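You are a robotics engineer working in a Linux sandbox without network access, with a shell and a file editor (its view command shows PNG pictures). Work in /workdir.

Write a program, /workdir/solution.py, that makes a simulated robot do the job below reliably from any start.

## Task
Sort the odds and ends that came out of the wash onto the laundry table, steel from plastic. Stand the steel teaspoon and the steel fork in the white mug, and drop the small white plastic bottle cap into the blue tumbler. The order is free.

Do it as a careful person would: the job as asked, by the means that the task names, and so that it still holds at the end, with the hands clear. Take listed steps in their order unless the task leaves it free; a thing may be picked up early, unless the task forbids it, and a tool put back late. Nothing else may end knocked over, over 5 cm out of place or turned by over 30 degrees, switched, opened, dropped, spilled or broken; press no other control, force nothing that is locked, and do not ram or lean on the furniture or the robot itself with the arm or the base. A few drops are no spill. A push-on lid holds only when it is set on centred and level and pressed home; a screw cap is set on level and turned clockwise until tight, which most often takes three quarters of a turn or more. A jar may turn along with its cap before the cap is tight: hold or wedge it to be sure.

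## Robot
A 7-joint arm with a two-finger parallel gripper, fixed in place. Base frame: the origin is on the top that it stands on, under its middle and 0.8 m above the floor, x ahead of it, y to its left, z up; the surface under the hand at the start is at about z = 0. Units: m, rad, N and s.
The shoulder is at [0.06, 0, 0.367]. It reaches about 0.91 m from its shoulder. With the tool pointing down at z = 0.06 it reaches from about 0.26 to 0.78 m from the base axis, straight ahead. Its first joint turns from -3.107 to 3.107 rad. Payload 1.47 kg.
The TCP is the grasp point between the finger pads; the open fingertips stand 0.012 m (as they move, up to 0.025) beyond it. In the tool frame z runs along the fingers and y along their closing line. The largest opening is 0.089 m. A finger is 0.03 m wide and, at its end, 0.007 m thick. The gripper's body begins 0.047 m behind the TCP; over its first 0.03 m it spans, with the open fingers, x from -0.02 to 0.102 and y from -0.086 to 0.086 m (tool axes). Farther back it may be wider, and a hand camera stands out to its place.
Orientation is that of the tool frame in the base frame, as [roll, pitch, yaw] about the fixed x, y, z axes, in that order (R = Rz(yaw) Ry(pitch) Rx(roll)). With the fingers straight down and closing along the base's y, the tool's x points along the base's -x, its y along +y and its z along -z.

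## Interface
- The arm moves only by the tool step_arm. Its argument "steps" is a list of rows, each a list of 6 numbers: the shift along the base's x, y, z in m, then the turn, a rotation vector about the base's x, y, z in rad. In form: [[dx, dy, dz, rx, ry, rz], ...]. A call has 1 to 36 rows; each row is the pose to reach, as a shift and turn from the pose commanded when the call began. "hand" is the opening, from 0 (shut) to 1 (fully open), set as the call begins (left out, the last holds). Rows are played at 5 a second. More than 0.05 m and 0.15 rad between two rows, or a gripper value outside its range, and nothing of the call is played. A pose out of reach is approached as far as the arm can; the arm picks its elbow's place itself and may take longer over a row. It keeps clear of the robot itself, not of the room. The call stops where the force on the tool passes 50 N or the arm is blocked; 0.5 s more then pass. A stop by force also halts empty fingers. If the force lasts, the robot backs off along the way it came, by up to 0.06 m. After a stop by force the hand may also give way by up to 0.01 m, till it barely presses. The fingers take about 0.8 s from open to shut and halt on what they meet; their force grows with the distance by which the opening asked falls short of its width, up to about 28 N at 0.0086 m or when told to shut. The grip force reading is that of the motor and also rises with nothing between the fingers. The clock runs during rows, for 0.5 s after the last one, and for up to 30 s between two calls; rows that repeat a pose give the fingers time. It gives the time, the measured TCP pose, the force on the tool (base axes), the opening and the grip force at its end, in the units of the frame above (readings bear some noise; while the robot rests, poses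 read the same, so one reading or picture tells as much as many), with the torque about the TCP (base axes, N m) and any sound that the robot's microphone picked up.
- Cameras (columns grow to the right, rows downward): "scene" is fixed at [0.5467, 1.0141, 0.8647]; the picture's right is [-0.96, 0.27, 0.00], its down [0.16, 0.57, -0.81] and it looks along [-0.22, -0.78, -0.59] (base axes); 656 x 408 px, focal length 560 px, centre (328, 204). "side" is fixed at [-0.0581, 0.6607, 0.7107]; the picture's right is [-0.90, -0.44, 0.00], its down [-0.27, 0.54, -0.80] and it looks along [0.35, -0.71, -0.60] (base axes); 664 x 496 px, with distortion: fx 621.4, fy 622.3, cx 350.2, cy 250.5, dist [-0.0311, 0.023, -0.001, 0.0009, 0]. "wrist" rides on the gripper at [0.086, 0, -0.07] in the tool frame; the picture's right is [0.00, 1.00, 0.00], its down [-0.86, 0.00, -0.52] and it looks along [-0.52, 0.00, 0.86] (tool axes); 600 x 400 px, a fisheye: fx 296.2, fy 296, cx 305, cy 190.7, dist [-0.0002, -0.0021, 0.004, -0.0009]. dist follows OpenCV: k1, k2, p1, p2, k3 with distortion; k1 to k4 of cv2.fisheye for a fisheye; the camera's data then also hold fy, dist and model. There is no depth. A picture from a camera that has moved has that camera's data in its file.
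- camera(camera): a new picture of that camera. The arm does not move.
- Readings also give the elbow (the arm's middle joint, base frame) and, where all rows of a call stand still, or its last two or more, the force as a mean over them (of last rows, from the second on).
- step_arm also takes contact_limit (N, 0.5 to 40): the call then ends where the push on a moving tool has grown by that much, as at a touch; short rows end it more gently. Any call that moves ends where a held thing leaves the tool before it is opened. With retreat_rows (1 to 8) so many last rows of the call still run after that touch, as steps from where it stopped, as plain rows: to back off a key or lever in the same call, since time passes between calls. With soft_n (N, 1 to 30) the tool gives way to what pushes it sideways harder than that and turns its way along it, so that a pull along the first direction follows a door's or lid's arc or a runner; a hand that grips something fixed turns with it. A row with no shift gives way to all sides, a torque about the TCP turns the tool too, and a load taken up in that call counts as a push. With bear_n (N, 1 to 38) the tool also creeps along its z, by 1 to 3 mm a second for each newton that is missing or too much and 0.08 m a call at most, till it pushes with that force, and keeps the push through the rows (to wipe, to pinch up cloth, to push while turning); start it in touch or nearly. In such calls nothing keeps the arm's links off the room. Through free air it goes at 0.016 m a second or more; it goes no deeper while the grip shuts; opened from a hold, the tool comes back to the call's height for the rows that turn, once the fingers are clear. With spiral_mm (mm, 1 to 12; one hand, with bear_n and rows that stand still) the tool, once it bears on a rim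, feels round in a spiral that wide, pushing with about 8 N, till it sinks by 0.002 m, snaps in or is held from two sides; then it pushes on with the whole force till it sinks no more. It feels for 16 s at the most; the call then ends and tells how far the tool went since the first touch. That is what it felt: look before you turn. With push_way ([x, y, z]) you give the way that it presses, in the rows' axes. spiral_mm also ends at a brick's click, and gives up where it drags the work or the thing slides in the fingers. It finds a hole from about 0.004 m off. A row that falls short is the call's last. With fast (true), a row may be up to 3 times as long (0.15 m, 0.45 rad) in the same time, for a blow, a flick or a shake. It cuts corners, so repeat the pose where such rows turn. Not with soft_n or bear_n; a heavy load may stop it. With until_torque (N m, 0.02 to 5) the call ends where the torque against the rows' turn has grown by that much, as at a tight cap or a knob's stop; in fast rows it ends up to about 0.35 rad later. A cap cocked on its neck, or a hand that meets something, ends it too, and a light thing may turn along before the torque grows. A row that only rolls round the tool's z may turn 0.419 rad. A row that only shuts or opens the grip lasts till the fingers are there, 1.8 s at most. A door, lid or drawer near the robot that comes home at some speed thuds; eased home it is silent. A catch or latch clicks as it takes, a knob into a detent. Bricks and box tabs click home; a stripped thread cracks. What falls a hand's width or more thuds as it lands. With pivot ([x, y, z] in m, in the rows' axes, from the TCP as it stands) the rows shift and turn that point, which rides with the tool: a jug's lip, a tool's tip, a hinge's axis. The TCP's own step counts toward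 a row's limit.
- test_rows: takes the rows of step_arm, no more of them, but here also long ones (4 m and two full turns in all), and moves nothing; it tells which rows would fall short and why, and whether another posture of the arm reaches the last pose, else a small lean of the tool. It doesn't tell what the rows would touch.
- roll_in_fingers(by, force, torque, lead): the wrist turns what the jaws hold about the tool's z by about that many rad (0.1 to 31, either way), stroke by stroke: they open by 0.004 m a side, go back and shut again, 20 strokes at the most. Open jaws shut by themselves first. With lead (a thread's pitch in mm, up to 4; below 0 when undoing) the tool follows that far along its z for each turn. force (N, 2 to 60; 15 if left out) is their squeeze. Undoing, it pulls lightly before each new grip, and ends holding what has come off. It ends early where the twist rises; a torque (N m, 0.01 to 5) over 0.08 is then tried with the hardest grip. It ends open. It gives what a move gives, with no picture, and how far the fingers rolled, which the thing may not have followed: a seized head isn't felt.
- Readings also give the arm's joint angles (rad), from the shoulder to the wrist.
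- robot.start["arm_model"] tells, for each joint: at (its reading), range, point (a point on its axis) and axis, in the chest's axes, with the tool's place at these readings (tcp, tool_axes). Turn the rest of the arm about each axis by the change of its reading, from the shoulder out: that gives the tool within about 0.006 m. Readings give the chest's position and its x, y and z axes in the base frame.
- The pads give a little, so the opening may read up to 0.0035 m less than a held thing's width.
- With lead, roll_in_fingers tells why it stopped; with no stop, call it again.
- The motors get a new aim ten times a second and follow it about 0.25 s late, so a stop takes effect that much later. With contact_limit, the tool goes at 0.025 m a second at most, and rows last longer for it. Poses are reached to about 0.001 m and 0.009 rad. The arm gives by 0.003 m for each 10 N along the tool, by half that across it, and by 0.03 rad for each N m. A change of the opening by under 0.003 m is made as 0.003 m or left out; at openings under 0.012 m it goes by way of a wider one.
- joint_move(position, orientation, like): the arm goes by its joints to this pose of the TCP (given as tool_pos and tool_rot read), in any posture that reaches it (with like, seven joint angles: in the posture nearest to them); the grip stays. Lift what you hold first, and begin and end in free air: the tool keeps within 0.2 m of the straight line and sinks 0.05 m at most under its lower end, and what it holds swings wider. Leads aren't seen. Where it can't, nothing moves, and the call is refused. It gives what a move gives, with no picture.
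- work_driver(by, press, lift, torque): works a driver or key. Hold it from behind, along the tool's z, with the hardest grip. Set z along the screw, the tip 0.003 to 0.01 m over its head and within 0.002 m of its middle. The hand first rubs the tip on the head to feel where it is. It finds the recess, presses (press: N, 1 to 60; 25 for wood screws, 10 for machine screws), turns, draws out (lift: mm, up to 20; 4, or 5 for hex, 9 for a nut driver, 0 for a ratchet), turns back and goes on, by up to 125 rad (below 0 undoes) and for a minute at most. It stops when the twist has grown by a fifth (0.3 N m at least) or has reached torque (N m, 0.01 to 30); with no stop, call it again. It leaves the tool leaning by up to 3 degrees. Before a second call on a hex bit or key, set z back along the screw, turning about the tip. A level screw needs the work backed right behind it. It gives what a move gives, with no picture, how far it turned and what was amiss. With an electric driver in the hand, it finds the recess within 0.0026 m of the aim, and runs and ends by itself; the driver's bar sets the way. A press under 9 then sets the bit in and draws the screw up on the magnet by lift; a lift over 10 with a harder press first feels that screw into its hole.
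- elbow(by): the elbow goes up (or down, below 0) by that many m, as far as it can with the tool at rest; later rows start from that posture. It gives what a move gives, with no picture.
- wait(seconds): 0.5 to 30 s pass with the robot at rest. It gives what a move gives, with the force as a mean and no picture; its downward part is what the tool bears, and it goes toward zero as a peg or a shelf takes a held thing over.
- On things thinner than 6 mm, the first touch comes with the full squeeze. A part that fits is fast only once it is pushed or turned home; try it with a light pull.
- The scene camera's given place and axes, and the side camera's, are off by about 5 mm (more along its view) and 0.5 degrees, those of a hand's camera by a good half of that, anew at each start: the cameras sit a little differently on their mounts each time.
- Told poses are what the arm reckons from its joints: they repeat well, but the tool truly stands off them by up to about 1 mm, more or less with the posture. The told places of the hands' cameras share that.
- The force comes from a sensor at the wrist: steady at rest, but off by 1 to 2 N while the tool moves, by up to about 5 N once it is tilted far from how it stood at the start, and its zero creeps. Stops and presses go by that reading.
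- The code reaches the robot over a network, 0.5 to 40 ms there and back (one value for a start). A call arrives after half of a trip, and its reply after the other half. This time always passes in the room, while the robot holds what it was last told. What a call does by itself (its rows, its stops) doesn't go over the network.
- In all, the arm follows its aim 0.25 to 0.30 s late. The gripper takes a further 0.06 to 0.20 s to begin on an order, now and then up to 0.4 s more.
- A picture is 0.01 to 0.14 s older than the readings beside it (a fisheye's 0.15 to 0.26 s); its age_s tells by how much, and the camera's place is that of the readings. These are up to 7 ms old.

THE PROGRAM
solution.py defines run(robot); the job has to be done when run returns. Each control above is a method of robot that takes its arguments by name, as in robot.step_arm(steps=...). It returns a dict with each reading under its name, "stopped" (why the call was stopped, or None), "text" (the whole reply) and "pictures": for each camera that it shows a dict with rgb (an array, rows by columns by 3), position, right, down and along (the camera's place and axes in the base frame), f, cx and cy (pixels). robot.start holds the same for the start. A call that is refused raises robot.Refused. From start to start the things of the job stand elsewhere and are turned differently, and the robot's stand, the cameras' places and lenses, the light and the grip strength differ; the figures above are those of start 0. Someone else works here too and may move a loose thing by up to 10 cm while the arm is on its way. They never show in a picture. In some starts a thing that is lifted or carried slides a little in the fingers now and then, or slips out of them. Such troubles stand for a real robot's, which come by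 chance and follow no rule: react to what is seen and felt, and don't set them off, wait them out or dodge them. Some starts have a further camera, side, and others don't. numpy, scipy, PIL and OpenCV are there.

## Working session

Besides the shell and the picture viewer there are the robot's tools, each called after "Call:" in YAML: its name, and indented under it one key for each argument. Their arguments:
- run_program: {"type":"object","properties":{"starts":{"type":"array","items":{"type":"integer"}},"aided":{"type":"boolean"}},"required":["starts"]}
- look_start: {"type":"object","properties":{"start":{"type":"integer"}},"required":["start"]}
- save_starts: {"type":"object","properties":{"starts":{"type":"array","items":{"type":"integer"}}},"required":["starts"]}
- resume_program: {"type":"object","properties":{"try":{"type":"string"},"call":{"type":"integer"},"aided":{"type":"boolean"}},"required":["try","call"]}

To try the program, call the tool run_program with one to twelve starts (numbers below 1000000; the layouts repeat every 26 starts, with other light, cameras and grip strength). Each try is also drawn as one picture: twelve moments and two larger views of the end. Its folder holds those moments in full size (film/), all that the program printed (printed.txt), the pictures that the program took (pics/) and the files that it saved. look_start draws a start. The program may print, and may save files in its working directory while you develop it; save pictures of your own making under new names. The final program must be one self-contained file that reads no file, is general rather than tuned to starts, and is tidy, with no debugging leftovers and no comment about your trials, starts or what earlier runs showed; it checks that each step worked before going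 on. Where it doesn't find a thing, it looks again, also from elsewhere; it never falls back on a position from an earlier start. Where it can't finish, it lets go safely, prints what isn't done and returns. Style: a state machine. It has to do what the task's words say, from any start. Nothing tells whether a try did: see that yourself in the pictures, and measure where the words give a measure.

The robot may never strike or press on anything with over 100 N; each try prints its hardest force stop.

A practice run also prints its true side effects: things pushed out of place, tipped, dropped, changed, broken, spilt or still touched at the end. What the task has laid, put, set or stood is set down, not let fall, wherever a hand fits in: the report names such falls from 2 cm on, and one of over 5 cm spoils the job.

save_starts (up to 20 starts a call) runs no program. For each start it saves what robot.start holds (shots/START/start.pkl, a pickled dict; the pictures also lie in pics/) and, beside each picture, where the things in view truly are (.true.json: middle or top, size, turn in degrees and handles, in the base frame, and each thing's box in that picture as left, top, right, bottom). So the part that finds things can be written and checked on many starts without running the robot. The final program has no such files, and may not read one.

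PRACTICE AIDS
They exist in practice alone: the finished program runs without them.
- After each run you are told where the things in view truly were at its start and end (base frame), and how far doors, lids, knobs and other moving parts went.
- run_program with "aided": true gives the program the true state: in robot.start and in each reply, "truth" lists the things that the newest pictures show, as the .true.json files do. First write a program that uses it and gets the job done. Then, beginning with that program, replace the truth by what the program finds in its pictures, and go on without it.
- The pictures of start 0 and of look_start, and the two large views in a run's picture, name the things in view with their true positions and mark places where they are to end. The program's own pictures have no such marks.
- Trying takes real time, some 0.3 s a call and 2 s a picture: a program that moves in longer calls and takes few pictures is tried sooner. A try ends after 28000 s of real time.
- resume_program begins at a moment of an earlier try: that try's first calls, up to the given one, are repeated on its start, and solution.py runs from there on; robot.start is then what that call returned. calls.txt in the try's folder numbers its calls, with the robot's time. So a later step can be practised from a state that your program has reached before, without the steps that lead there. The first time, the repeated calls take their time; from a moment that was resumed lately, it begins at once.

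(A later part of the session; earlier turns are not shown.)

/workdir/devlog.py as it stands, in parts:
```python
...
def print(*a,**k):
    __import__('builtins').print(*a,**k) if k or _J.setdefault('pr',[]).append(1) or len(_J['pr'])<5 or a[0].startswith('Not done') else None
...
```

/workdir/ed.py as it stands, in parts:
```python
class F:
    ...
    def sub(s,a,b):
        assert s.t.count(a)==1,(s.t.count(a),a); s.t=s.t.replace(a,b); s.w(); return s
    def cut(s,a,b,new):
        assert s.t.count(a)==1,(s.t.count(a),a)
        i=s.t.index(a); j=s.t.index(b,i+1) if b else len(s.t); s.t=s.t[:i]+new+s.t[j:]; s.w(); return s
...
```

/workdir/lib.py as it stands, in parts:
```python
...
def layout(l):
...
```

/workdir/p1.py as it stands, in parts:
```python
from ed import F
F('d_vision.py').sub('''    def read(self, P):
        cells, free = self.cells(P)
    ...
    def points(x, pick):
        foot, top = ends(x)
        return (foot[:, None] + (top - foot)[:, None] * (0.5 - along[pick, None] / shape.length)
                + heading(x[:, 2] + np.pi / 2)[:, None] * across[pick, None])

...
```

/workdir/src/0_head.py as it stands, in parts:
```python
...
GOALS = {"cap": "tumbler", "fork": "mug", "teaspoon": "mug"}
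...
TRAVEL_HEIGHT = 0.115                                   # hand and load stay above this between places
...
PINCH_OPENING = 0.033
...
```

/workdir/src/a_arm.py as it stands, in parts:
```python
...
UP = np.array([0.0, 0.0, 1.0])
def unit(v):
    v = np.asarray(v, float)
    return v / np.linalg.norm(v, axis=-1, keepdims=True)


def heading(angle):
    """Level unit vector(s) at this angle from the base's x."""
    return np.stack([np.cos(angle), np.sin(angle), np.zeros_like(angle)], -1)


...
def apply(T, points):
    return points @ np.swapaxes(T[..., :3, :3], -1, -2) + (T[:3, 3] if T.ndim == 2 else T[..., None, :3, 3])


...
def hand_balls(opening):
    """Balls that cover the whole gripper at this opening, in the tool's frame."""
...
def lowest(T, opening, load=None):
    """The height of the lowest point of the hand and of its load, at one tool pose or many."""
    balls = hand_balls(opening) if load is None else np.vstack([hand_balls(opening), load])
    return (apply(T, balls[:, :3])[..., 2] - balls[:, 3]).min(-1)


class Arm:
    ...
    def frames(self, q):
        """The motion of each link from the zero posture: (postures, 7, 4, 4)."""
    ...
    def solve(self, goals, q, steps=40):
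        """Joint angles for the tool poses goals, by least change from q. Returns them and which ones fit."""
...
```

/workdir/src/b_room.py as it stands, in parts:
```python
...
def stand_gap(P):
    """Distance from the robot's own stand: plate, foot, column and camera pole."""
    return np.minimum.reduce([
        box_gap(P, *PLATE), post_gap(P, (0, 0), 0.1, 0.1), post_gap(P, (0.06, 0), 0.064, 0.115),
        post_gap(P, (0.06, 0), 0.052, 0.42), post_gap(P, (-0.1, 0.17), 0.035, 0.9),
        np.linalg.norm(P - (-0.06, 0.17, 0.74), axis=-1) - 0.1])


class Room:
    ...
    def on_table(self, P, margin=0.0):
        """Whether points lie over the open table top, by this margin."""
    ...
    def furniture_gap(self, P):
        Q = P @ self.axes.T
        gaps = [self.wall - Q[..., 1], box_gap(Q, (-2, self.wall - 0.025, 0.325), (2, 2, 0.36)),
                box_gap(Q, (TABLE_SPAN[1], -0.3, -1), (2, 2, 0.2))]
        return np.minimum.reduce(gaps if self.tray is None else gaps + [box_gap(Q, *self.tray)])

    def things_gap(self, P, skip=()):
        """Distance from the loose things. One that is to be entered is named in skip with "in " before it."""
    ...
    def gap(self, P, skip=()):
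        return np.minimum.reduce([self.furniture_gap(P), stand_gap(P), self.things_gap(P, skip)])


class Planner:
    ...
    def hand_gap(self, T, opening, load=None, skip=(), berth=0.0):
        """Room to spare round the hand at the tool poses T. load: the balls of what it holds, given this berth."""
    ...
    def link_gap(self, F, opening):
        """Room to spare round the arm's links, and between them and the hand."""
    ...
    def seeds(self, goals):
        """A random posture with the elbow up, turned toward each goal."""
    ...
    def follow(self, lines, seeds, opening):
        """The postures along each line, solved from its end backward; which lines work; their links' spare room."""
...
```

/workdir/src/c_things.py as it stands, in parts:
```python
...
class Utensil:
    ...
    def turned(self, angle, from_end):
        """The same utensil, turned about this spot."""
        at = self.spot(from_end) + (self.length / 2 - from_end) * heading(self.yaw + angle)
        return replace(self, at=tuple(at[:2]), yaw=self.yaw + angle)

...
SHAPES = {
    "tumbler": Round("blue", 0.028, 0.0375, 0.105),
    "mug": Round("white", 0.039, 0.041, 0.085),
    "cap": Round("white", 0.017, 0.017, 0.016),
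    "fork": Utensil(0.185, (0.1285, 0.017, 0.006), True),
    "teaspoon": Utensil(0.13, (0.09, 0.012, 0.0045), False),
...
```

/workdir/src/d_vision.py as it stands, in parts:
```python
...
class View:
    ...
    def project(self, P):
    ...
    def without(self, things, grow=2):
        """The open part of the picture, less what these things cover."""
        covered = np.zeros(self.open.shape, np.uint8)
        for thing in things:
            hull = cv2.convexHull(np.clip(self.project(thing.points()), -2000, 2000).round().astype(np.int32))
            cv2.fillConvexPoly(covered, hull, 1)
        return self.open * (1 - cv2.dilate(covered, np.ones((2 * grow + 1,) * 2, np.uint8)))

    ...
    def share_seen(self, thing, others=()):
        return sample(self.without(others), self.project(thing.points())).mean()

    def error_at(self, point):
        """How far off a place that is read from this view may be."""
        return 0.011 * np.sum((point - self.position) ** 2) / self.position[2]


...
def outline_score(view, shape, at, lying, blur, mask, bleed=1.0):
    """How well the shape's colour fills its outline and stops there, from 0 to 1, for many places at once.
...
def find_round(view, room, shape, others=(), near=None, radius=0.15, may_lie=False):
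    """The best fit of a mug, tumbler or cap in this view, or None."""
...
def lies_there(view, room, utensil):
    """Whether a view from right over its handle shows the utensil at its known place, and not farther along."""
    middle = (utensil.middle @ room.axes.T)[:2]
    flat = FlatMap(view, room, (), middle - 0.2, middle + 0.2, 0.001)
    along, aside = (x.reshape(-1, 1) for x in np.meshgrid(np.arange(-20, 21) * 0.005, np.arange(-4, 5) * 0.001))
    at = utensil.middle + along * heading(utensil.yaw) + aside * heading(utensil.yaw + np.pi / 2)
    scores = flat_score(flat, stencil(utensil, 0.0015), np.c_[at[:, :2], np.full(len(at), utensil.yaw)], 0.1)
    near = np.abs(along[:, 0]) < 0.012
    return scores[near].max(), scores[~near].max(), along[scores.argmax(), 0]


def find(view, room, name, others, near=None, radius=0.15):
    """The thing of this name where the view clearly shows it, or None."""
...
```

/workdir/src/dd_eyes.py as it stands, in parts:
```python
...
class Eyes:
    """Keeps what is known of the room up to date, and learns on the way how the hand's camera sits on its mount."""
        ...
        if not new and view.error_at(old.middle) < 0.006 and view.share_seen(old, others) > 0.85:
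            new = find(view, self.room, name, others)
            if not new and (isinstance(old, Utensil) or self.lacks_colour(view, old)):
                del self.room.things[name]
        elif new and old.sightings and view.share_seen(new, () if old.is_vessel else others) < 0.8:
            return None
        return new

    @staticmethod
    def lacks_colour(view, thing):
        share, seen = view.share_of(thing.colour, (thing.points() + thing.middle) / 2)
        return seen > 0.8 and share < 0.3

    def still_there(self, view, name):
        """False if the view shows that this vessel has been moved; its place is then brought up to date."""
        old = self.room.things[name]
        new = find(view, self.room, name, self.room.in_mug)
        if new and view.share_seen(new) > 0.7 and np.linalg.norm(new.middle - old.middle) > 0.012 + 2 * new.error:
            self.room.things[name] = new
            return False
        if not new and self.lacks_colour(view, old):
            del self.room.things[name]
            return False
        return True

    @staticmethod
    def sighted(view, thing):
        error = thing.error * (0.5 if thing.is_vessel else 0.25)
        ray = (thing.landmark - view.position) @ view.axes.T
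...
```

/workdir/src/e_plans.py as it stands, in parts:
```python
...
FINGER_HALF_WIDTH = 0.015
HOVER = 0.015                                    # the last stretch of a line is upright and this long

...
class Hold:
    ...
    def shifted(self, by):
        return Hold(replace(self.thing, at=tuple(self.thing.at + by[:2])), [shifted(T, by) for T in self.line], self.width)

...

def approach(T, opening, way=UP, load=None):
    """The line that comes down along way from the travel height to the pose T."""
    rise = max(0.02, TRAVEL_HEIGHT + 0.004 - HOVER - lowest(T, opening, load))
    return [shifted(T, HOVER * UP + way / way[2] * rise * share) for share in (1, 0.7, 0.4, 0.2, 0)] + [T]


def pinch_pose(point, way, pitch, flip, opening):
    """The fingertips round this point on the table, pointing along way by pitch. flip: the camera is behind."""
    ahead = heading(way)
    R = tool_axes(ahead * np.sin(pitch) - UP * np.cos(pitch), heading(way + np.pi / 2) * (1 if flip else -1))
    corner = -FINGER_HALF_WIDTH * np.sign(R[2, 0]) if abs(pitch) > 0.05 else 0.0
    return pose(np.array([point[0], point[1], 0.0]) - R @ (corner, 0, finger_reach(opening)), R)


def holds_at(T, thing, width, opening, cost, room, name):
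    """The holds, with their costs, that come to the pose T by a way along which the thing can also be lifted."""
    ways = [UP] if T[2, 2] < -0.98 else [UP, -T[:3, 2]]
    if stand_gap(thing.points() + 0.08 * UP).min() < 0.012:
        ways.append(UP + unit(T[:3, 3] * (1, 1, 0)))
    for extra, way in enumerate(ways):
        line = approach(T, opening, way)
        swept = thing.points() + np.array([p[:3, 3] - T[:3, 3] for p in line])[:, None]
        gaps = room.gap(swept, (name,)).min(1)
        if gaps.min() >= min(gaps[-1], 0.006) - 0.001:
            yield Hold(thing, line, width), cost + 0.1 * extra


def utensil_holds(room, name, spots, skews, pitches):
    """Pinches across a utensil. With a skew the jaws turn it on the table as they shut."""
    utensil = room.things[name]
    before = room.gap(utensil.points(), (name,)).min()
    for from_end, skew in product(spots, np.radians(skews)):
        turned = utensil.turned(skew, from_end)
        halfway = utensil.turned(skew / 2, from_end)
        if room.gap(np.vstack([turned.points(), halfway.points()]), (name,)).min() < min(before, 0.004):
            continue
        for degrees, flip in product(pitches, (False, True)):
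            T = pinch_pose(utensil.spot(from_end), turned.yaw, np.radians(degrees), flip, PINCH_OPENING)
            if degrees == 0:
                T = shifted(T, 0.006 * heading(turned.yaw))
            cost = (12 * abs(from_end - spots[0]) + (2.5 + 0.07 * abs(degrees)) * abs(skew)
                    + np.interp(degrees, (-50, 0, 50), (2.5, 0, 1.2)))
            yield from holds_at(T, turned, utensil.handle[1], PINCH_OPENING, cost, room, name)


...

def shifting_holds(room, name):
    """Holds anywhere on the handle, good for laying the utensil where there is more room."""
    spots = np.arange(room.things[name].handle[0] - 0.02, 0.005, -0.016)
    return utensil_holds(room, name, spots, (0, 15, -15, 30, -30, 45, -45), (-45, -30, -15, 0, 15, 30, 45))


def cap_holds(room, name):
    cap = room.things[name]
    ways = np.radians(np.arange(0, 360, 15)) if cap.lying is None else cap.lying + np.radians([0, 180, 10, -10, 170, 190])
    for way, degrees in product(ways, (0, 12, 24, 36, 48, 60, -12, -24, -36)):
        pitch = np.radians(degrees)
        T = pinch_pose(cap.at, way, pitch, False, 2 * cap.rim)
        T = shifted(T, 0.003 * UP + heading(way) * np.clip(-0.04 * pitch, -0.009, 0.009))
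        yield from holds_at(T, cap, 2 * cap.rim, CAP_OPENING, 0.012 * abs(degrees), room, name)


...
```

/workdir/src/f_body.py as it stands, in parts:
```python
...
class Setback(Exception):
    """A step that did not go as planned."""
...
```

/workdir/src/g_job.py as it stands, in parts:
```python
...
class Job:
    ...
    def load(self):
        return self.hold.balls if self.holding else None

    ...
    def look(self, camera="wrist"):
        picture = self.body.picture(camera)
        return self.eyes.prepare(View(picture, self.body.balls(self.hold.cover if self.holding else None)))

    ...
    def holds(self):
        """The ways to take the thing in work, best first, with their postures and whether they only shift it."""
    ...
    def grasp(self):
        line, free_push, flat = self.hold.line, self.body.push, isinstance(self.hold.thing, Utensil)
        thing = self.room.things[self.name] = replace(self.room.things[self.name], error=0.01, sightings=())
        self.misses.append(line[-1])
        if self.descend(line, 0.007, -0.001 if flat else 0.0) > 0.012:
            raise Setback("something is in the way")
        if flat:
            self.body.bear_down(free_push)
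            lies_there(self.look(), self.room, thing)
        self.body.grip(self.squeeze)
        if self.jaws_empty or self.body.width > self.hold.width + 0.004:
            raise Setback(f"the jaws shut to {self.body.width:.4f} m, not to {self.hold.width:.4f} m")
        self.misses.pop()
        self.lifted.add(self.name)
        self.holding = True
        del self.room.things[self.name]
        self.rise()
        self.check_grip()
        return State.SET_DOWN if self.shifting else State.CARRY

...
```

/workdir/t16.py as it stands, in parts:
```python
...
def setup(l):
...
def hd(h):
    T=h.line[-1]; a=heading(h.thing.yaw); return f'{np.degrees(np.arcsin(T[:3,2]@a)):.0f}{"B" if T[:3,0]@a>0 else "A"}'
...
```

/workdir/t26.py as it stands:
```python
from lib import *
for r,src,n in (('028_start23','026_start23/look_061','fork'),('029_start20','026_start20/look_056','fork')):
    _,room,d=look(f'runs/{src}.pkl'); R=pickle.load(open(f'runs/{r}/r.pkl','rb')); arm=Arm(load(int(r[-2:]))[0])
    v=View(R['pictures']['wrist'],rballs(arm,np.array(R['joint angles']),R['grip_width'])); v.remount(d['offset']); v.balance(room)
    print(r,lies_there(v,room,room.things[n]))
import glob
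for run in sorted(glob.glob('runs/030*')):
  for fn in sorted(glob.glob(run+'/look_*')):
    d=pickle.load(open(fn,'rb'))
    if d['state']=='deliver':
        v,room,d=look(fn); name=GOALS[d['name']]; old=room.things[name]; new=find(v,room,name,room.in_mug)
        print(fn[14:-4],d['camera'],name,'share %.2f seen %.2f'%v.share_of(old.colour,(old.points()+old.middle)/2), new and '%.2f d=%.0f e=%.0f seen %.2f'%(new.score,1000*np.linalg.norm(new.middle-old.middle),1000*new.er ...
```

```bash
cd /workdir && cp -r src old/src_030 && cat ed.py sh.sh t16.py && cat > e1.py <<'EOF'
from ed import F
F('d_vision.py').sub('''    near = np.abs(along[:, 0]) < 0.012
    return scores[near].max(), scores[~near].max(), along[scores.argmax(), 0]
''','''    shift = np.abs(along[:, 0])
    return scores[shift < 0.012].max() > max(0.45, scores[shift > 0.03].max() - 0.03)
''')
F('g_job.py').sub('''            lies_there(self.look(), self.room, thing)
''','''            if not lies_there(self.look(), self.room, thing):
                raise Setback("it has been moved")
''')
EOF
python e1.py; grep -h "NOTE lies" runs/030*/log.txt; OMP_NUM_THREADS=1 python t26.py
```

```text
class F:
    def __init__(s,p): s.p='/workdir/src/'+p; s.t=open(s.p).read()
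    def sub(s,a,b):
        assert s.t.count(a)==1,(s.t.count(a),a); s.t=s.t.replace(a,b); s.w(); return s
    def cut(s,a,b,new):
        assert s.t.count(a)==1,(s.t.count(a),a)
        i=s.t.index(a); j=s.t.index(b,i+1) if b else len(s.t); s.t=s.t[:i]+new+s.t[j:]; s.w(); return s
    def w(s): open(s.p,'w').write(s.t)
#!/bin/bash
# short view of a log: sh.sh RUN [all]
f=$(ls -d /workdir/runs/$1* | tail -1)/log.txt
if [ "$2" = all ]; then grep -v 'camera wrist' $f | cut -c1-${3:-210}; else grep -E 'SETBACK|SLID|MOVED|HOLD|NOTE|blocked|leant|left' $f | cut -c1-${3:-210}; fi
from lib import *
import time,sys
from multiprocessing import Pool
def setup(l):
    st,_=load(l); arm=Arm(st); b=rballs(arm,st['joint angles'],0.089)
    V={n:View(p,b) for n,p in st['pictures'].items()}; room=Room(*find_wall(V.values())[:2])
    for v in V.values(): v.balance(room)
    room.tray=np.array([(-0.35,room.wall-0.252,-1),(0.012,room.wall,0.039)]); room.things=layout(l)
    if 'mug' not in room.things: room.things['mug']=find_round(V['side'],room,SHAPES['mug'])
    room.things['tumbler']=replace(room.things['tumbler'],lying=None); room.things.pop('cap',0)
    room.add_wood(lambda P:(P@room.axes[0])<0.43)
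    job=Job.__new__(Job); job.room=room; job.planner=Planner(arm,room); job.holding=False; job.tries=Counter()
    job.body=type('B',(),dict(q=np.array([room.angle+0.9,0,0,2.3,0,0.8,0])))
    return job
def hd(h):
    T=h.line[-1]; a=heading(h.thing.yaw); return f'{np.degrees(np.arcsin(T[:3,2]@a)):.0f}{"B" if T[:3,0]@a>0 else "A"}'
def one(a):
    l,order=a; job=setup(l); room=job.room; out=f'{l:2d} {order[0][0]}:'; t0=time.time()
    for name in order:
        job.name=name
        for k in range(3):
            job.tries[name]+=1
            o=next(job.holds(),None)
            if o is None: out+=f' {name[0]} NONE'; break
            h,p,sh=o; th=room.things.pop(name)
            if sh:
                o=next(job.options(onto_free_place(h,room),job.opening,h.balls,(),p[0]),None)
                if o is None: out+=' NOPLACE'; break
                room.things[name]=h.set_down_at(o[0][-1]); out+=' shift'; continue
            L,p2,c=next(job.options(into_mug(h,room),job.opening,h.balls,('in mug',),p[0]))
            top,bot=apply(L[-1],h.spine); d=unit(top-bot); ah=unit(d*(1,1,0)); mug=room.things['mug']
            S=np.linspace(0,1,17); P=np.array([apply(shifted(L[-1],(L[1]-L[-1])[:3,3]*s),h.shank) for s in S])
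            cl=[o.gap(P).min(-1) for o in room.in_mug]
            cl=[f'{g[4:,0].min()*1000:.0f} touch at {(S*79)[g[:,0]<0.002].max(initial=0):.0f}/{(S*79)[g[:,1]<0.002].max(initial=0):.0f}' for g in cl]
            ent=(apply(L[1],h.spine)[1][:2]-mug.at)@ah[:2]
            out+=f' | {name[0]} {hd(h):4s} way {np.degrees(np.arctan2(d[1],d[0])-room.angle+np.pi)%360-180:4.0f} lean {np.degrees(np.arccos(d[2])):.0f} ent {ent*1000:3.0f} c={c:.1f} dq={np.linalg.norm(p2[0]-p[0]):.1f}'+''.join(f' clear {x}' for x in cl)
            off=bot[:2]-mug.at; side=off-(off@ah[:2])*ah[:2]; foot=np.r_[mug.at+side-ah[:2]*0.024,MUG_FLOOR]
            room.standing[name]=Standing(foot,foot+SHAPES[name].length*(UP*np.cos(0.62)+ah*np.sin(0.62))).shifted(-mug.grip_spot)
            break
    return out+f' [{time.time()-t0:.0f}s]'
if __name__=='__main__':
    order={'f':('fork','teaspoon'),'t':('teaspoon','fork')}[sys.argv[1]]
    with Pool(2) as p:
        for r in p.imap(one,[(l,order) for l in (list(map(int,sys.argv[2:])) or range(26))]): print(r,flush=True)
   NOTE lies (np.float32(0.9380229), np.float32(0.7527497), np.float64(0.0))
   NOTE lies (np.float32(0.6852832), np.float32(0.5654594), np.float64(0.0))
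   NOTE lies (np.float32(0.6765693), np.float32(0.56610817), np.float64(0.0))
   NOTE lies (np.float32(0.13870162), np.float32(0.37316397), np.float64(0.09))
   NOTE lies (np.float32(0.92629325), np.float32(0.78084224), np.float64(0.0))
   NOTE lies (np.float32(0.8863147), np.float32(0.5679285), np.float64(0.0))
   NOTE lies (np.float32(0.90422136), np.float32(0.72616166), np.float64(0.0))
   NOTE lies (np.float32(0.66706586), np.float32(0.6726494), np.float64(0.015))
028_start23 False
029_start20 False
21/look_040 scene tumbler share 0.84 seen 0.78 0.98 d=19 e=25 seen 0.67
21/look_042 wrist tumbler share 0.91 seen 0.72 0.93 d=1 e=3 seen 0.79
21/look_044 side tumbler share 0.39 seen 0.79 0.54 d=14 e=37 seen 0.65
21/look_086 scene mug share 1.00 seen 0.06 0.87 d=21 e=48 seen 0.55
21/look_088 wrist mug share 0.95 seen 0.45 0.69 d=0 e=5 seen 0.59
21/look_090 side mug share 1.00 seen 0.16 0.86 d=5 e=57 seen 0.55
21/look_131 scene mug share 0.00 seen 0.00 None
21/look_133 wrist mug share 1.00 seen 0.56 0.82 d=1 e=21 seen 0.48
21/look_135 side mug share 0.95 seen 0.38 None
23/look_048 scene tumbler share 0.99 seen 0.83 0.97 d=6 e=25 seen 0.74
23/look_050 wrist tumbler share 1.00 seen 0.59 0.79 d=1 e=4 seen 0.65
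23/look_052 side tumbler share 1.00 seen 0.52 0.96 d=14 e=62 seen 0.65
23/look_091 scene mug share 0.00 seen 0.00 None
23/look_093 wrist mug share 0.00 seen 0.00 None
23/look_095 side mug share 0.00 seen 0.00 None
24/look_058 scene tumbler share 0.82 seen 0.70 0.82 d=7 e=15 seen 0.79
24/look_060 wrist tumbler share 0.65 seen 0.79 0.51 d=41 e=4 seen 0.76
24/look_081 scene tumbler share 0.82 seen 0.70 0.81 d=6 e=17 seen 0.75
24/look_083 wrist tumbler share 0.66 seen 0.79 0.56 d=41 e=5 seen 0.73
24/look_105 scene tumbler share 0.82 seen 0.70 0.90 d=7 e=16 seen 0.77
24/look_107 wrist tumbler share 0.66 seen 0.79 0.55 d=43 e=5 seen 0.71
24/look_147 scene tumbler share 0.83 seen 0.65 None
24/look_149 wrist tumbler share 0.86 seen 0.77 0.88 d=2 e=3 seen 0.79
24/look_151 side tumbler share 0.94 seen 0.64 0.60 d=38 e=67 seen 0.50
24/look_191 scene mug share 1.00 seen 0.06 None
24/look_193 wrist mug share 1.00 seen 0.19 None
24/look_195 side mug share 1.00 seen 0.05 0.76 d=12 e=142 seen 0.40
24/look_237 scene mug share 0.00 seen 0.00 None
24/look_239 wrist mug share 1.00 seen 0.60 0.64 d=14 e=4 seen 0.71
24/look_241 side mug share 1.00 seen 0.09 None
25/look_039 scene tumbler share 0.00 seen 0.00 None
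25/look_041 wrist tumbler share 0.79 seen 0.83 0.72 d=2 e=3 seen 0.77
25/look_043 side tumbler share 0.99 seen 0.45 0.87 d=8 e=29 seen 0.74
25/look_085 scene mug share 1.00 seen 0.12 None
25/look_087 wrist mug share 0.97 seen 0.44 0.59 d=7 e=5 seen 0.58
25/look_089 side mug share 0.98 seen 0.10 0.82 d=8 e=40 seen 0.60
25/look_134 scene mug share 0.00 seen 0.00 None
25/look_136 wrist mug share 0.70 seen 0.06 0.88 d=1 e=8 seen 0.58
25/look_138 side mug share 0.85 seen 0.28 0.71 d=9 e=48 seen 0.57
```

```bash
cd /workdir && cat > t27.py <<'EOF'
from lib import *
import sys
ims=[]
for fn in ('runs/030_start24/look_060.pkl','runs/030_start24/look_239.pkl'):
    v,room,d=look(fn); name=GOALS[d['name']]; old=room.things[name]
    new=find(v,room,name,room.in_mug); nr=find_round(v,room,SHAPES[name],room.in_mug,old.at,0.015)
    im=v.rgb.copy(); m=np.dstack([v.maps[old.colour]*255,v.open*80,v.maps.get('faint '+old.colour,v.open*0)*255]).astype(np.uint8)
    for t,c in((old,(0,255,0)),(new,(255,0,0)),(nr,(255,255,0))):
        if t:
            for p in v.project(t.points()): cv2.circle(im,tuple(p.round().astype(int).tolist()),1,c,-1); cv2.circle(m,tuple(p.round().astype(int).tolist()),1,(255,255,255),-1) if t is old else 0
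    print(new.score,new.lying,nr and (nr.score,np.linalg.norm(nr.middle-old.middle)))
    ims.append(np.hstack([im,m]))
cv2.imwrite('pics/a.png',np.vstack(ims)[...,::-1])
EOF
OMP_NUM_THREADS=1 python t27.py
```

```text
0.5052931571738882 2.115395102393195 (0.497930657014173, np.float64(0.011526652755805942))
0.6415532318625075 None (0.6415532318625075, np.float64(0.013630806275365073))
```

View /workdir/pics/a.png

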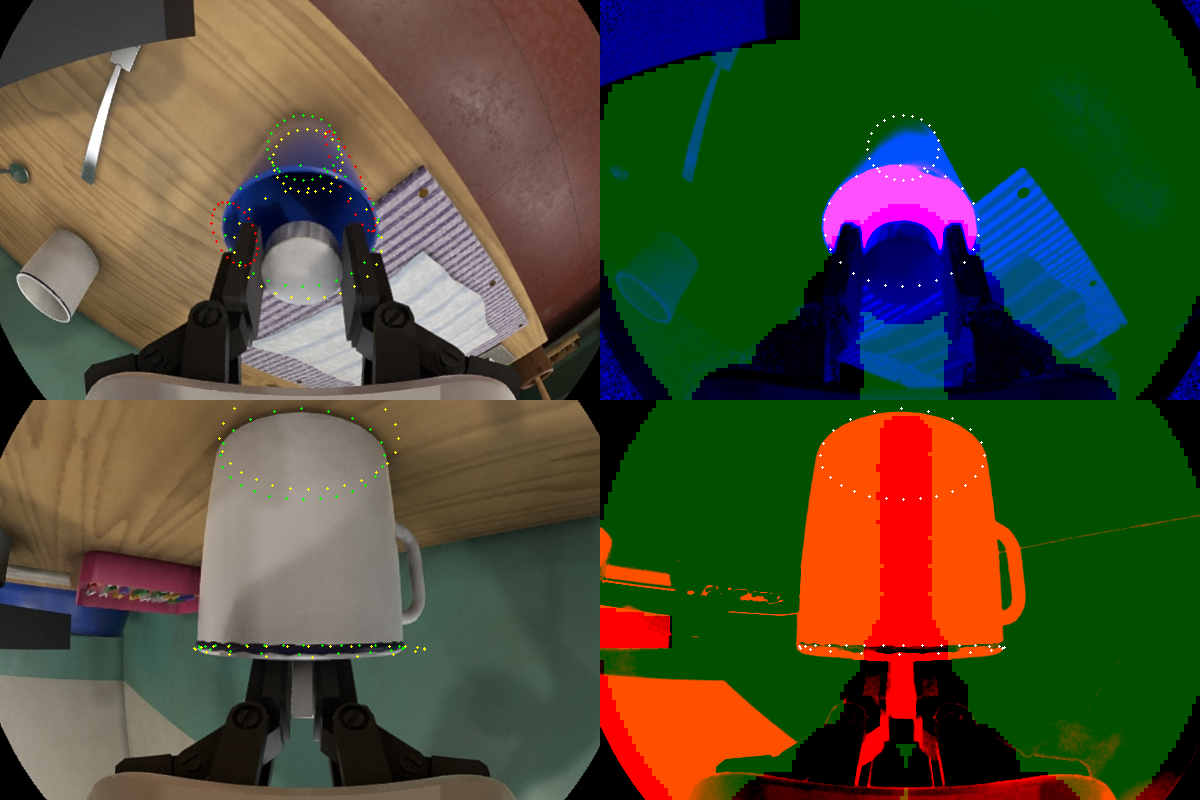

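```bash
cd /workdir && cat > e1.py <<'EOF'
from ed import F
F('dd_eyes.py').cut('''    def still_there(self''','''    @staticmethod
    def sighted''','''    def still_there(self, view, name):
        """False if the view shows that this vessel has been moved; its place is then brought up to date."""
        old, others = self.room.things[name], self.room.in_mug
        new = find(view, self.room, name, others)
        if new and view.share_seen(new) > 0.7 and np.linalg.norm(new.middle - old.middle) > 0.012 + 2 * new.error:
            round_it = old.at + 0.003 * np.array(list(product((-1, 0, 1), repeat=2)))
            if new.score > outline_score(view, old, round_it, None, old.rim / 12, view.without(others)).max() + 0.25:
                self.room.things[name] = new
                return False
        elif not new and self.lacks_colour(view, old):
            del self.room.things[name]
            return False
        return True

''')
EOF
python e1.py; cat > t28.py <<'EOF'
from lib import *
import glob
from multiprocessing import Pool
def one(fn):
    d=pickle.load(open(fn,'rb'))
    if d['state'] not in('deliver','carry') or d['spine'] is None: return
    v,room,d=look(fn); name=GOALS[d['name']]
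    if name not in room.things: return
    old=room.things[name]; E=Eyes(room); out=[]
    g=find; c={}
    import lib
    def f(*a):
        if 'x' not in c: c['x']=g(*a)
        return c['x']
    lib.find=f
    for sh in (0,0.02,0.04,0.08):
        r=''
        for a in ((0,) if sh==0 else (0,1.6,3.2,4.8)):
            room.things[name]=replace(old,at=tuple(old.at+sh*heading(a)[:2])); r+='.' if E.still_there(v,name) else 'M'
        out.append(r)
    lib.find=g
    return f"{fn[14:-4]} {d['state']:8s}{d['camera']:6s}{name:8s}"+' '.join(out)
with Pool(2) as p:
    for r in p.imap(one,sorted(glob.glob('runs/030*/look_*'))):
        if r: print(r)
EOF
OMP_NUM_THREADS=1 python t28.py
```

```text
21/look_032 carry   scene tumbler . .... ..M. MMMM
21/look_034 carry   wrist tumbler . MMMM MMMM MMMM
21/look_036 carry   side  tumbler . .... .... M.MM
21/look_040 deliver scene tumbler . .... .... ....
21/look_042 deliver wrist tumbler . MMMM MMMM MMMM
21/look_044 deliver side  tumbler . .... .... ....
21/look_078 carry   scene mug     . .... ..M. MMMM
21/look_080 carry   wrist mug     . .... .... ....
21/look_082 carry   side  mug     . .... .... MMMM
21/look_086 deliver scene mug     . .... .... ....
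21/look_088 deliver wrist mug     . .... .... ....
21/look_090 deliver side  mug     . .... .... ....
21/look_123 carry   scene mug     . .... .... ....
21/look_125 carry   wrist mug     . .... .... ....
21/look_127 carry   side  mug     . .... .... ....
21/look_131 deliver scene mug     . .... .... ....
21/look_133 deliver wrist mug     . .... .... ....
21/look_135 deliver side  mug     . .... .... M...
23/look_040 carry   scene tumbler . .... .... MMMM
23/look_042 carry   wrist tumbler . MMMM MMMM MMMM
23/look_044 carry   side  tumbler . .... .... ..M.
23/look_048 deliver scene tumbler . .... .... MMMM
23/look_050 deliver wrist tumbler . .... .... ....
23/look_052 deliver side  tumbler . .... .... ....
23/look_083 carry   scene mug     . .... .... MMMM
23/look_085 carry   wrist mug     . .... .... ....
23/look_087 carry   side  mug     . .... .... ..M.
23/look_091 deliver scene mug     . .... .... M..M
23/look_093 deliver wrist mug     . .... .... ....
23/look_095 deliver side  mug     . .... .... ...M
24/look_050 carry   scene tumbler . .... .MM. MMMM
24/look_052 carry   wrist tumbler . .MMM MMMM MMMM
24/look_054 carry   side  tumbler . .... .... MMMM
24/look_058 deliver scene tumbler . .... .M.. MMMM
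24/look_060 deliver wrist tumbler . .MMM MMMM MMMM
24/look_073 carry   scene tumbler . .... MMM. MMMM
24/look_075 carry   wrist tumbler . .MMM MMMM MMMM
24/look_077 carry   side  tumbler . .... .... MMMM
24/look_081 deliver scene tumbler . .... .M.. MMMM
24/look_083 deliver wrist tumbler . .MMM MMMM MMMM
24/look_097 carry   scene tumbler . .... MMM. MMMM
24/look_099 carry   wrist tumbler . MMMM MMMM MMMM
24/look_101 carry   side  tumbler . .... .... MMMM
24/look_105 deliver scene tumbler . .... .M.. MMMM
24/look_107 deliver wrist tumbler . .MMM .MMM MMMM
24/look_139 carry   scene tumbler . .... .... MMMM
24/look_141 carry   wrist tumbler . MMMM MMMM MMMM
24/look_143 carry   side  tumbler . .... .... MMMM
24/look_147 deliver scene tumbler . .... MM.. M...
24/look_149 deliver wrist tumbler . MMMM MMMM MMMM
24/look_151 deliver side  tumbler . .... .... ....
24/look_183 carry   scene mug     . .... .... MMMM
24/look_185 carry   wrist mug     . .... .... ....
24/look_187 carry   side  mug     . .... .... .MM.
24/look_191 deliver scene mug     . .... .... ..M.
24/look_193 deliver wrist mug     . .... .... ....
24/look_195 deliver side  mug     . .... .... ....
24/look_229 carry   scene mug     . .... .... M.M.
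24/look_231 carry   wrist mug     . .... .... ....
24/look_233 carry   side  mug     . .... .... .MM.
24/look_237 deliver scene mug     . .... .... ..M.
24/look_239 deliver wrist mug     . M.MM MMMM MMMM
24/look_241 deliver side  mug     . .... .... ..M.
25/look_031 carry   scene tumbler . .... .M.. .MM.
25/look_033 carry   wrist tumbler . MMMM MMMM MMMM
25/look_035 carry   side  tumbler . .... .... MMMM
25/look_039 deliver scene tumbler . .... .... .MM.
25/look_041 deliver wrist tumbler . MMMM MMMM MMMM
25/look_043 deliver side  tumbler . .... .... MMMM
25/look_077 carry   scene mug     . .... .... MMMM
25/look_079 carry   wrist mug     . .... .... ....
25/look_081 carry   side  mug     . .... ..M. MMMM
25/look_085 deliver scene mug     . .... .... ..M.
25/look_087 deliver wrist mug     . .... .... ....
25/look_089 deliver side  mug     . .... .... ....
25/look_126 carry   scene mug     . .... .... ....
25/look_128 carry   wrist mug     . .... .... ...M
25/look_130 carry   side  mug     . .... .... ..M.
25/look_134 deliver scene mug     . .... .... ....
25/look_136 deliver wrist mug     . .... .... ....
25/look_138 deliver side  mug     . .... .... ....
```

```bash
cd /workdir && sed -i 's/if new and view.share_seen(new) > 0.7 and/if new and view.share_seen(new) > 0.4 and/' src/dd_eyes.py && OMP_NUM_THREADS=1 python t28.py | grep -E "wrist|. M " | grep -E "mug| M "
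```

```text
21/look_080 carry   wrist mug     . .... .... ....
21/look_088 deliver wrist mug     . .... MMMM MMMM
21/look_125 carry   wrist mug     . .... .... ....
21/look_133 deliver wrist mug     . .... .... MMMM
23/look_085 carry   wrist mug     . .... .... ....
23/look_093 deliver wrist mug     . .... .... ....
24/look_185 carry   wrist mug     . .... .... ....
24/look_193 deliver wrist mug     . .... .... ....
24/look_231 carry   wrist mug     . .... .... ....
24/look_239 deliver wrist mug     . M.MM MMMM MMMM
25/look_079 carry   wrist mug     . .... .... ....
25/look_087 deliver wrist mug     . MM.. MMMM MMMM
25/look_128 carry   wrist mug     . .... .... ...M
25/look_136 deliver wrist mug     . .... MMMM MMMM
```

```bash
cd /workdir && cat > t29.py <<'EOF'
from lib import *
ims=[]
for fn in '21/look_080 21/look_125 23/look_085 23/look_093 24/look_185 24/look_193 24/look_231 25/look_079 25/look_128'.split():
    v,room,d=look('runs/030_start'+fn+'.pkl'); old=room.things['mug']; im=v.rgb.copy()
    for p in v.project(old.points()): cv2.circle(im,tuple(p.round().astype(int).tolist()),2,(0,255,0),-1)
    new=find_round(v,room,SHAPES['mug'],room.in_mug)
    print(fn,v.share_seen(old),new and (new.score,np.linalg.norm(new.middle-old.middle)),v.error_at(old.middle))
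    ims.append(cv2.resize(im,(420,280)))
cv2.imwrite('pics/a.png',np.vstack([np.hstack(ims[i:i+3]) for i in(0,3,6)])[...,::-1])
EOF
OMP_NUM_THREADS=1 python t29.py
```

```text
21/look_080 0.1282552 (0.48977081290699737, np.float64(0.27436580941706057)) 0.0029482752275919767
21/look_125 0.0 (0.17493208139276928, np.float64(0.4253344304763055)) 0.001738275214401788
23/look_085 0.0 (0.2712743909508252, np.float64(0.17466244471187053)) 0.0034716448669712013
23/look_093 0.0 (0.34439348145237125, np.float64(0.1106993189489643)) 0.0022882758838801845
24/look_185 0.0 (0.2656325125492355, np.float64(0.33766106754610414)) 0.0023999718313759276
24/look_193 0.29166666 (0.4551323775915454, np.float64(0.0026059047567829094)) 0.001362787816961534
24/look_231 0.25 (0.33956953698528847, np.float64(0.0015648805795285693)) 0.002180614523455472
25/look_079 0.0 (0.4290711180033835, np.float64(0.21414354760287804)) 0.0020632436842770545
25/look_128 0.125 (0.37312273718226413, np.float64(0.2181083825467762)) 0.0030734013074832068
```

View /workdir/pics/a.png

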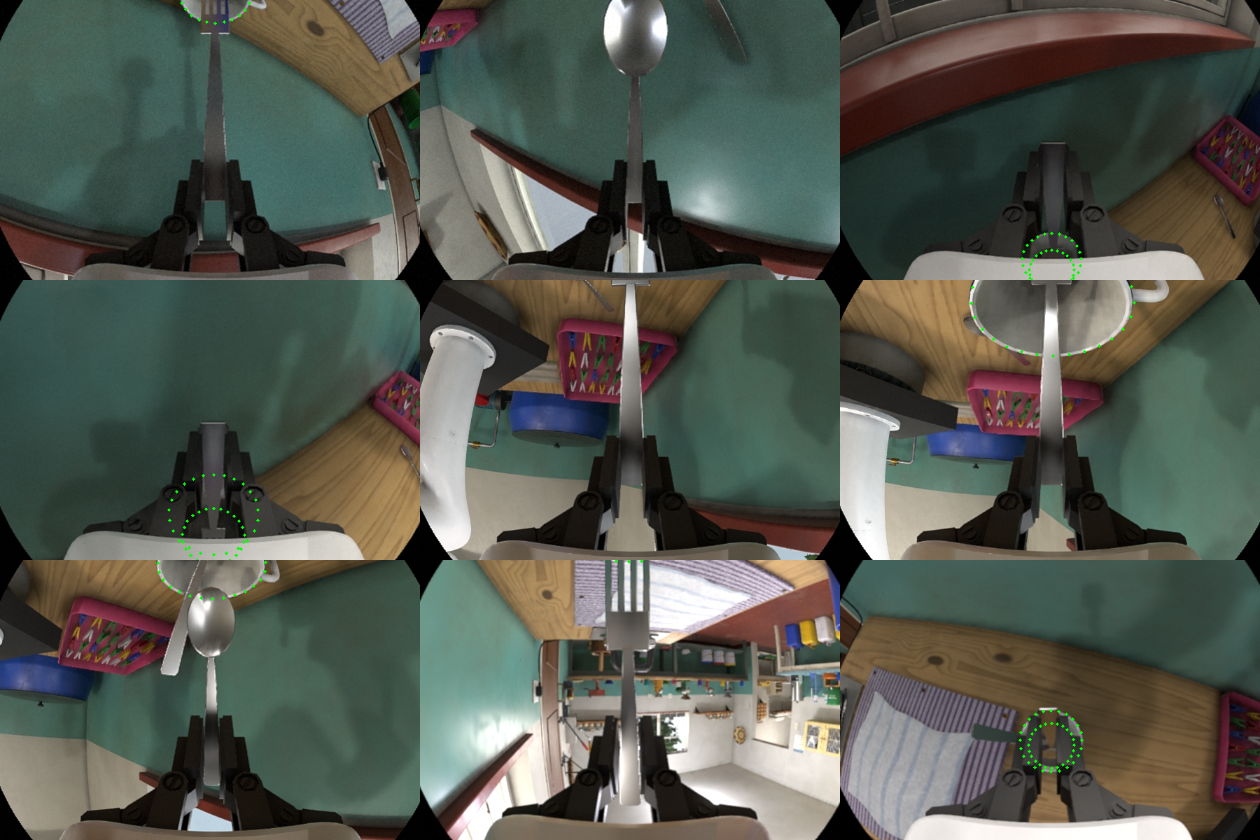

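```bash
cd /workdir && cat > e1.py <<'EOF'
from ed import F
f=F('e_plans.py')
f.cut('def approach(T','def pinch_pose','''def approach(T, opening, way=UP, load=None, aside=0.0):
    """The line that comes down along way from the travel height to the pose T.

    aside: how far off it keeps till it is low, to pass under something."""
    rise = max(0.02, TRAVEL_HEIGHT + 0.004 - HOVER - lowest(T, opening, load))
    return [shifted(T, HOVER * UP + way / way[2] * rise * share + aside * min(1, share / 0.4))
            for share in (1, 0.7, 0.4, 0.2, 0)] + [T]


''')
f.cut('''    ways = [UP] if T[2, 2]''','''        swept = thing''','''    lines = [approach(T, opening, way) for way in ([UP] if T[2, 2] < -0.98 else [UP, -T[:3, 2]])]
    if stand_gap(thing.points() + 0.08 * UP).min() < 0.012:
        outward = unit(T[:3, 3] * (1, 1, 0))
        lines += [approach(T, opening, UP + outward), approach(T, opening, aside=0.11 * outward)]
    for extra, line in enumerate(lines):
''')
f.sub('''            yield from holds_at(T, turned, utensil.handle[1], PINCH_OPENING, cost, room, name)
''','''            yield from holds_at(T, turned, HEAD_WIDTH if on_head else utensil.handle[1], PINCH_OPENING, cost, room, name)
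''')
f.sub('''        if room.gap(np.vstack([turned.points(), halfway.points()]), (name,)).min() < min(before, 0.004):
            continue
''','''        on_head = from_end > utensil.handle[0]
        if (on_head and abs(skew) > 0.3
                or room.gap(np.vstack([turned.points(), halfway.points()]), (name,)).min() < min(before, 0.004)):
            continue
''')
f.sub('''np.interp(degrees, (-50, 0, 50), (2.5, 0, 1.2)))''','''np.interp(degrees, (-75, 0, 75), (3.75, 0, 1.8)))''')
f.cut('def shifting_holds','def cap_holds','''def shifting_holds(room, name):
    """Holds anywhere along the utensil, good for laying it where there is more room."""
    utensil = room.things[name]
    spots = np.r_[np.arange(utensil.handle[0] - 0.02, 0.005, -0.016), utensil.length - 0.02]
    return utensil_holds(room, name, spots, (0, 15, -15, 30, -30, 45, -45), range(-60, 61, 15))


''')
f.sub('''HOVER = 0.015 ''','''HEAD_WIDTH = 0.025                               # of the fork and of the spoon
HOVER = 0.015 ''')
EOF
python e1.py; cat > t30.py <<'EOF'
# random moved places (<=10 cm) of each loose thing: is there a hold?
from t16 import *
def one(a):
    l,name,seed=a; job=setup(l); room=job.room; room.things=layout(l)|{'mug':room.things['mug'],'tumbler':room.things['tumbler']}
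    if name not in room.things: return
    rng=np.random.default_rng(seed*100+l); old=room.things[name]
    for k in range(200):
        t=replace(old,at=tuple(old.at+rng.uniform(0.03,0.1)*heading(rng.uniform(0,6.3))[:2]))
        P=t.points(); g=room.gap(P,(name,)).min()
        tight=min(room.furniture_gap(P+0.02*UP).min(),stand_gap(P+0.08*UP).min(),room.things_gap(P+0.02*UP,(name,)).min())
        if g>0.003 and room.on_table(P).all() and tight<0.03: break
    else: return
    room.things[name]=t; job.name=name; job.misses=[]; t0=time.time()
    o=next(job.holds(),None)
    return f"{l:2d} {name:8s} {np.array(t.at)} {np.degrees(getattr(t,'yaw',0)):.0f} furn {room.furniture_gap(P+0.02*UP).min():.3f} stand {stand_gap(P+0.08*UP).min():.3f} things {room.things_gap(P+0.02*UP,(name,)).min():.3f} "+('NONE' if o is None else 'shift' if o[2] else 'ok')+f' {time.time()-t0:.0f}s'
if __name__=='__main__':
    job=setup(23); room=job.room; room.things['teaspoon']=replace(SHAPES['teaspoon'],at=(0.091,-0.103),yaw=np.radians(-119)); job.name='teaspoon'; job.misses=[]; t0=time.time()
    for h,p,sh in job.holds(): print(hd(h),h.width,sh,h.line[0][:3,3],h.line[-1][:3,3],time.time()-t0)
    with Pool(2) as p:
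        R=[r for r in p.imap(one,[(l,n,s) for s in range(int(sys.argv[1]),int(sys.argv[2])) for l in range(26) for n in GOALS]) if r]
    print(Counter(r.split()[-2] for r in R)); print('\n'.join(r for r in R if 'NONE' in r))
EOF
sed -i 's/job.holding=False; job.tries=Counter()/job.holding=False; job.tries=Counter(); job.misses=[]/' t16.py; time OMP_NUM_THREADS=1 python t30.py 0 2
```

```text
Counter({'ok': 121, 'shift': 29, 'NONE': 6})
 4 teaspoon [ 0.155 -0.024] 49 furn 0.058 stand -0.010 things 0.070 NONE 1s
15 teaspoon [0.146 0.14 ] 81 furn 0.204 stand -0.010 things 0.032 NONE 1s
21 teaspoon [0.283 0.045] 4 furn 0.018 stand 0.077 things 0.045 NONE 0s
24 cap      [ 0.48  -0.107] 0 furn 0.018 stand 0.323 things 0.055 NONE 0s
10 teaspoon [0.104 0.109] -35 furn 0.066 stand -0.010 things 0.134 NONE 1s
15 teaspoon [0.129 0.113] 81 furn 0.178 stand -0.010 things 0.063 NONE 1s
real	3m14.665s
user	6m2.867s
sys	0m14.681s
```

```bash
cd /workdir && cat > t31.py <<'EOF'
from t16 import *
def why(l,name,at,yaw):
    job=setup(l); room=job.room; room.things=layout(l)|{'mug':room.things['mug'],'tumbler':room.things['tumbler']}
    room.things[name]=replace(SHAPES[name],at=at,**({} if name=='cap' else dict(yaw=np.radians(yaw)))); job.name=name; P=job.planner
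    C=list((cap_holds if name=='cap' else shifting_holds)(room,name)); 
    print(l,name,'wall',round(room.wall,3),round(np.degrees(room.angle)),'cands',len(C))
    if not C: return
    L=np.array([h.line for h,_ in C]); sp=P.hand_gap(L,job.opening,None,(name,)).min(1); print('  clear',(sp>0).sum(),'best',sp.max())
    for i in np.argsort(-sp)[:3]:
        h=C[i][0]; T=L[i,-1]; b=hand_balls(job.opening); Q=apply(T,b[:,:3])
        print('   ',hd(h) if name!='cap' else T[:3,2],T[:3,3],'%.3f'%sp[i],'end: furn %.3f stand %.3f things %.3f low %.3f'%tuple((x-b[:,3]).min() for x in(room.furniture_gap(Q),stand_gap(Q),room.things_gap(Q,(name,)),Q[:,2])))
    idx=np.repeat(np.flatnonzero(sp>0)[:200],16)
    if len(idx):
        q,fit=P.arm.solve(L[idx,-1],P.seeds(L[idx,-1])); lg=P.link_gap(P.arm.frames(q),job.opening); print('  ik',fit.sum(),'links',(fit&(lg>0)).sum(),lg[fit].max(initial=-9),'line',P.follow(L[idx],P.seeds(L[idx,-1]),job.opening)[1].sum())
if __name__=='__main__':
  why(23,'teaspoon',(0.091,-0.103),-119)
  why(4,'teaspoon',(0.155,-0.024),49)
  why(15,'teaspoon',(0.146,0.14),81)
  why(21,'teaspoon',(0.283,0.045),4)
  why(24,'cap',(0.48,-0.107),0)
  why(10,'teaspoon',(0.104,0.109),-35)
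EOF
OMP_NUM_THREADS=1 python t31.py
```

```text
23 teaspoon wall 0.406 -89 cands 554
  clear 0 best -0.00568696797008908
    -30A [ 0.069 -0.142  0.029] -0.006 end: furn 0.015 stand 0.003 things 0.087 low 0.001
    -30A [ 0.069 -0.142  0.029] -0.006 end: furn 0.015 stand 0.003 things 0.087 low 0.001
    -45A [ 0.064 -0.147  0.028] -0.006 end: furn 0.004 stand 0.004 things 0.075 low 0.001
4 teaspoon wall 0.45 -45 cands 825
  clear 0 best -0.008474020536839079
    -15A [0.179 0.004 0.028] -0.008 end: furn 0.100 stand -0.000 things 0.019 low 0.001
    -15A [0.179 0.004 0.028] -0.008 end: furn 0.100 stand -0.000 things 0.019 low 0.001
    -60A [ 0.149 -0.037  0.025] -0.009 end: furn 0.062 stand -0.001 things 0.009 low 0.001
15 teaspoon wall 0.448 -45 cands 438
  clear 0 best -0.0008007010157116204
    -60A [0.151 0.106 0.025] -0.001 end: furn 0.202 stand 0.014 things 0.017 low 0.001
    -60A [0.151 0.106 0.025] -0.001 end: furn 0.202 stand 0.014 things 0.017 low 0.001
    -60A [0.148 0.09  0.025] -0.003 end: furn 0.186 stand 0.012 things 0.029 low 0.001
21 teaspoon wall 0.45 0 cands 458
  clear 7 best 0.002751038814500575
    -60A [0.249 0.053 0.025] 0.003 end: furn 0.007 stand 0.088 things 0.014 low 0.001
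    -60A [0.233 0.051 0.025] 0.002 end: furn 0.006 stand 0.075 things 0.011 low 0.001
    -60A [0.252 0.05  0.025] 0.001 end: furn 0.005 stand 0.090 things 0.020 low 0.001
  ik 70 links 21 0.05264904557197456 line 0
24 cap wall 0.45 -45 cands 328
  clear 0 best -0.00410903905635767
    [-0.224 -0.837 -0.5  ] [ 0.486 -0.085  0.028] -0.004 end: furn 0.006 stand 0.291 things 0.004 low 0.006
    [-0.224 -0.837 -0.5  ] [ 0.486 -0.085  0.028] -0.004 end: furn 0.006 stand 0.291 things 0.004 low 0.006
    [ 0.105 -0.393 -0.914] [ 0.479 -0.102  0.032] -0.006 end: furn 0.005 stand 0.264 things 0.002 low 0.006
10 teaspoon wall 0.446 0 cands 120
  clear 0 best -0.010680672487143286
    -60A [0.122 0.105 0.025] -0.011 end: furn 0.034 stand 0.015 things 0.092 low 0.001
    -60A [0.109 0.114 0.025] -0.012 end: furn 0.046 stand 0.004 things 0.090 low 0.001
    -60A [0.121 0.101 0.025] -0.013 end: furn 0.019 stand 0.005 things 0.105 low 0.001
```

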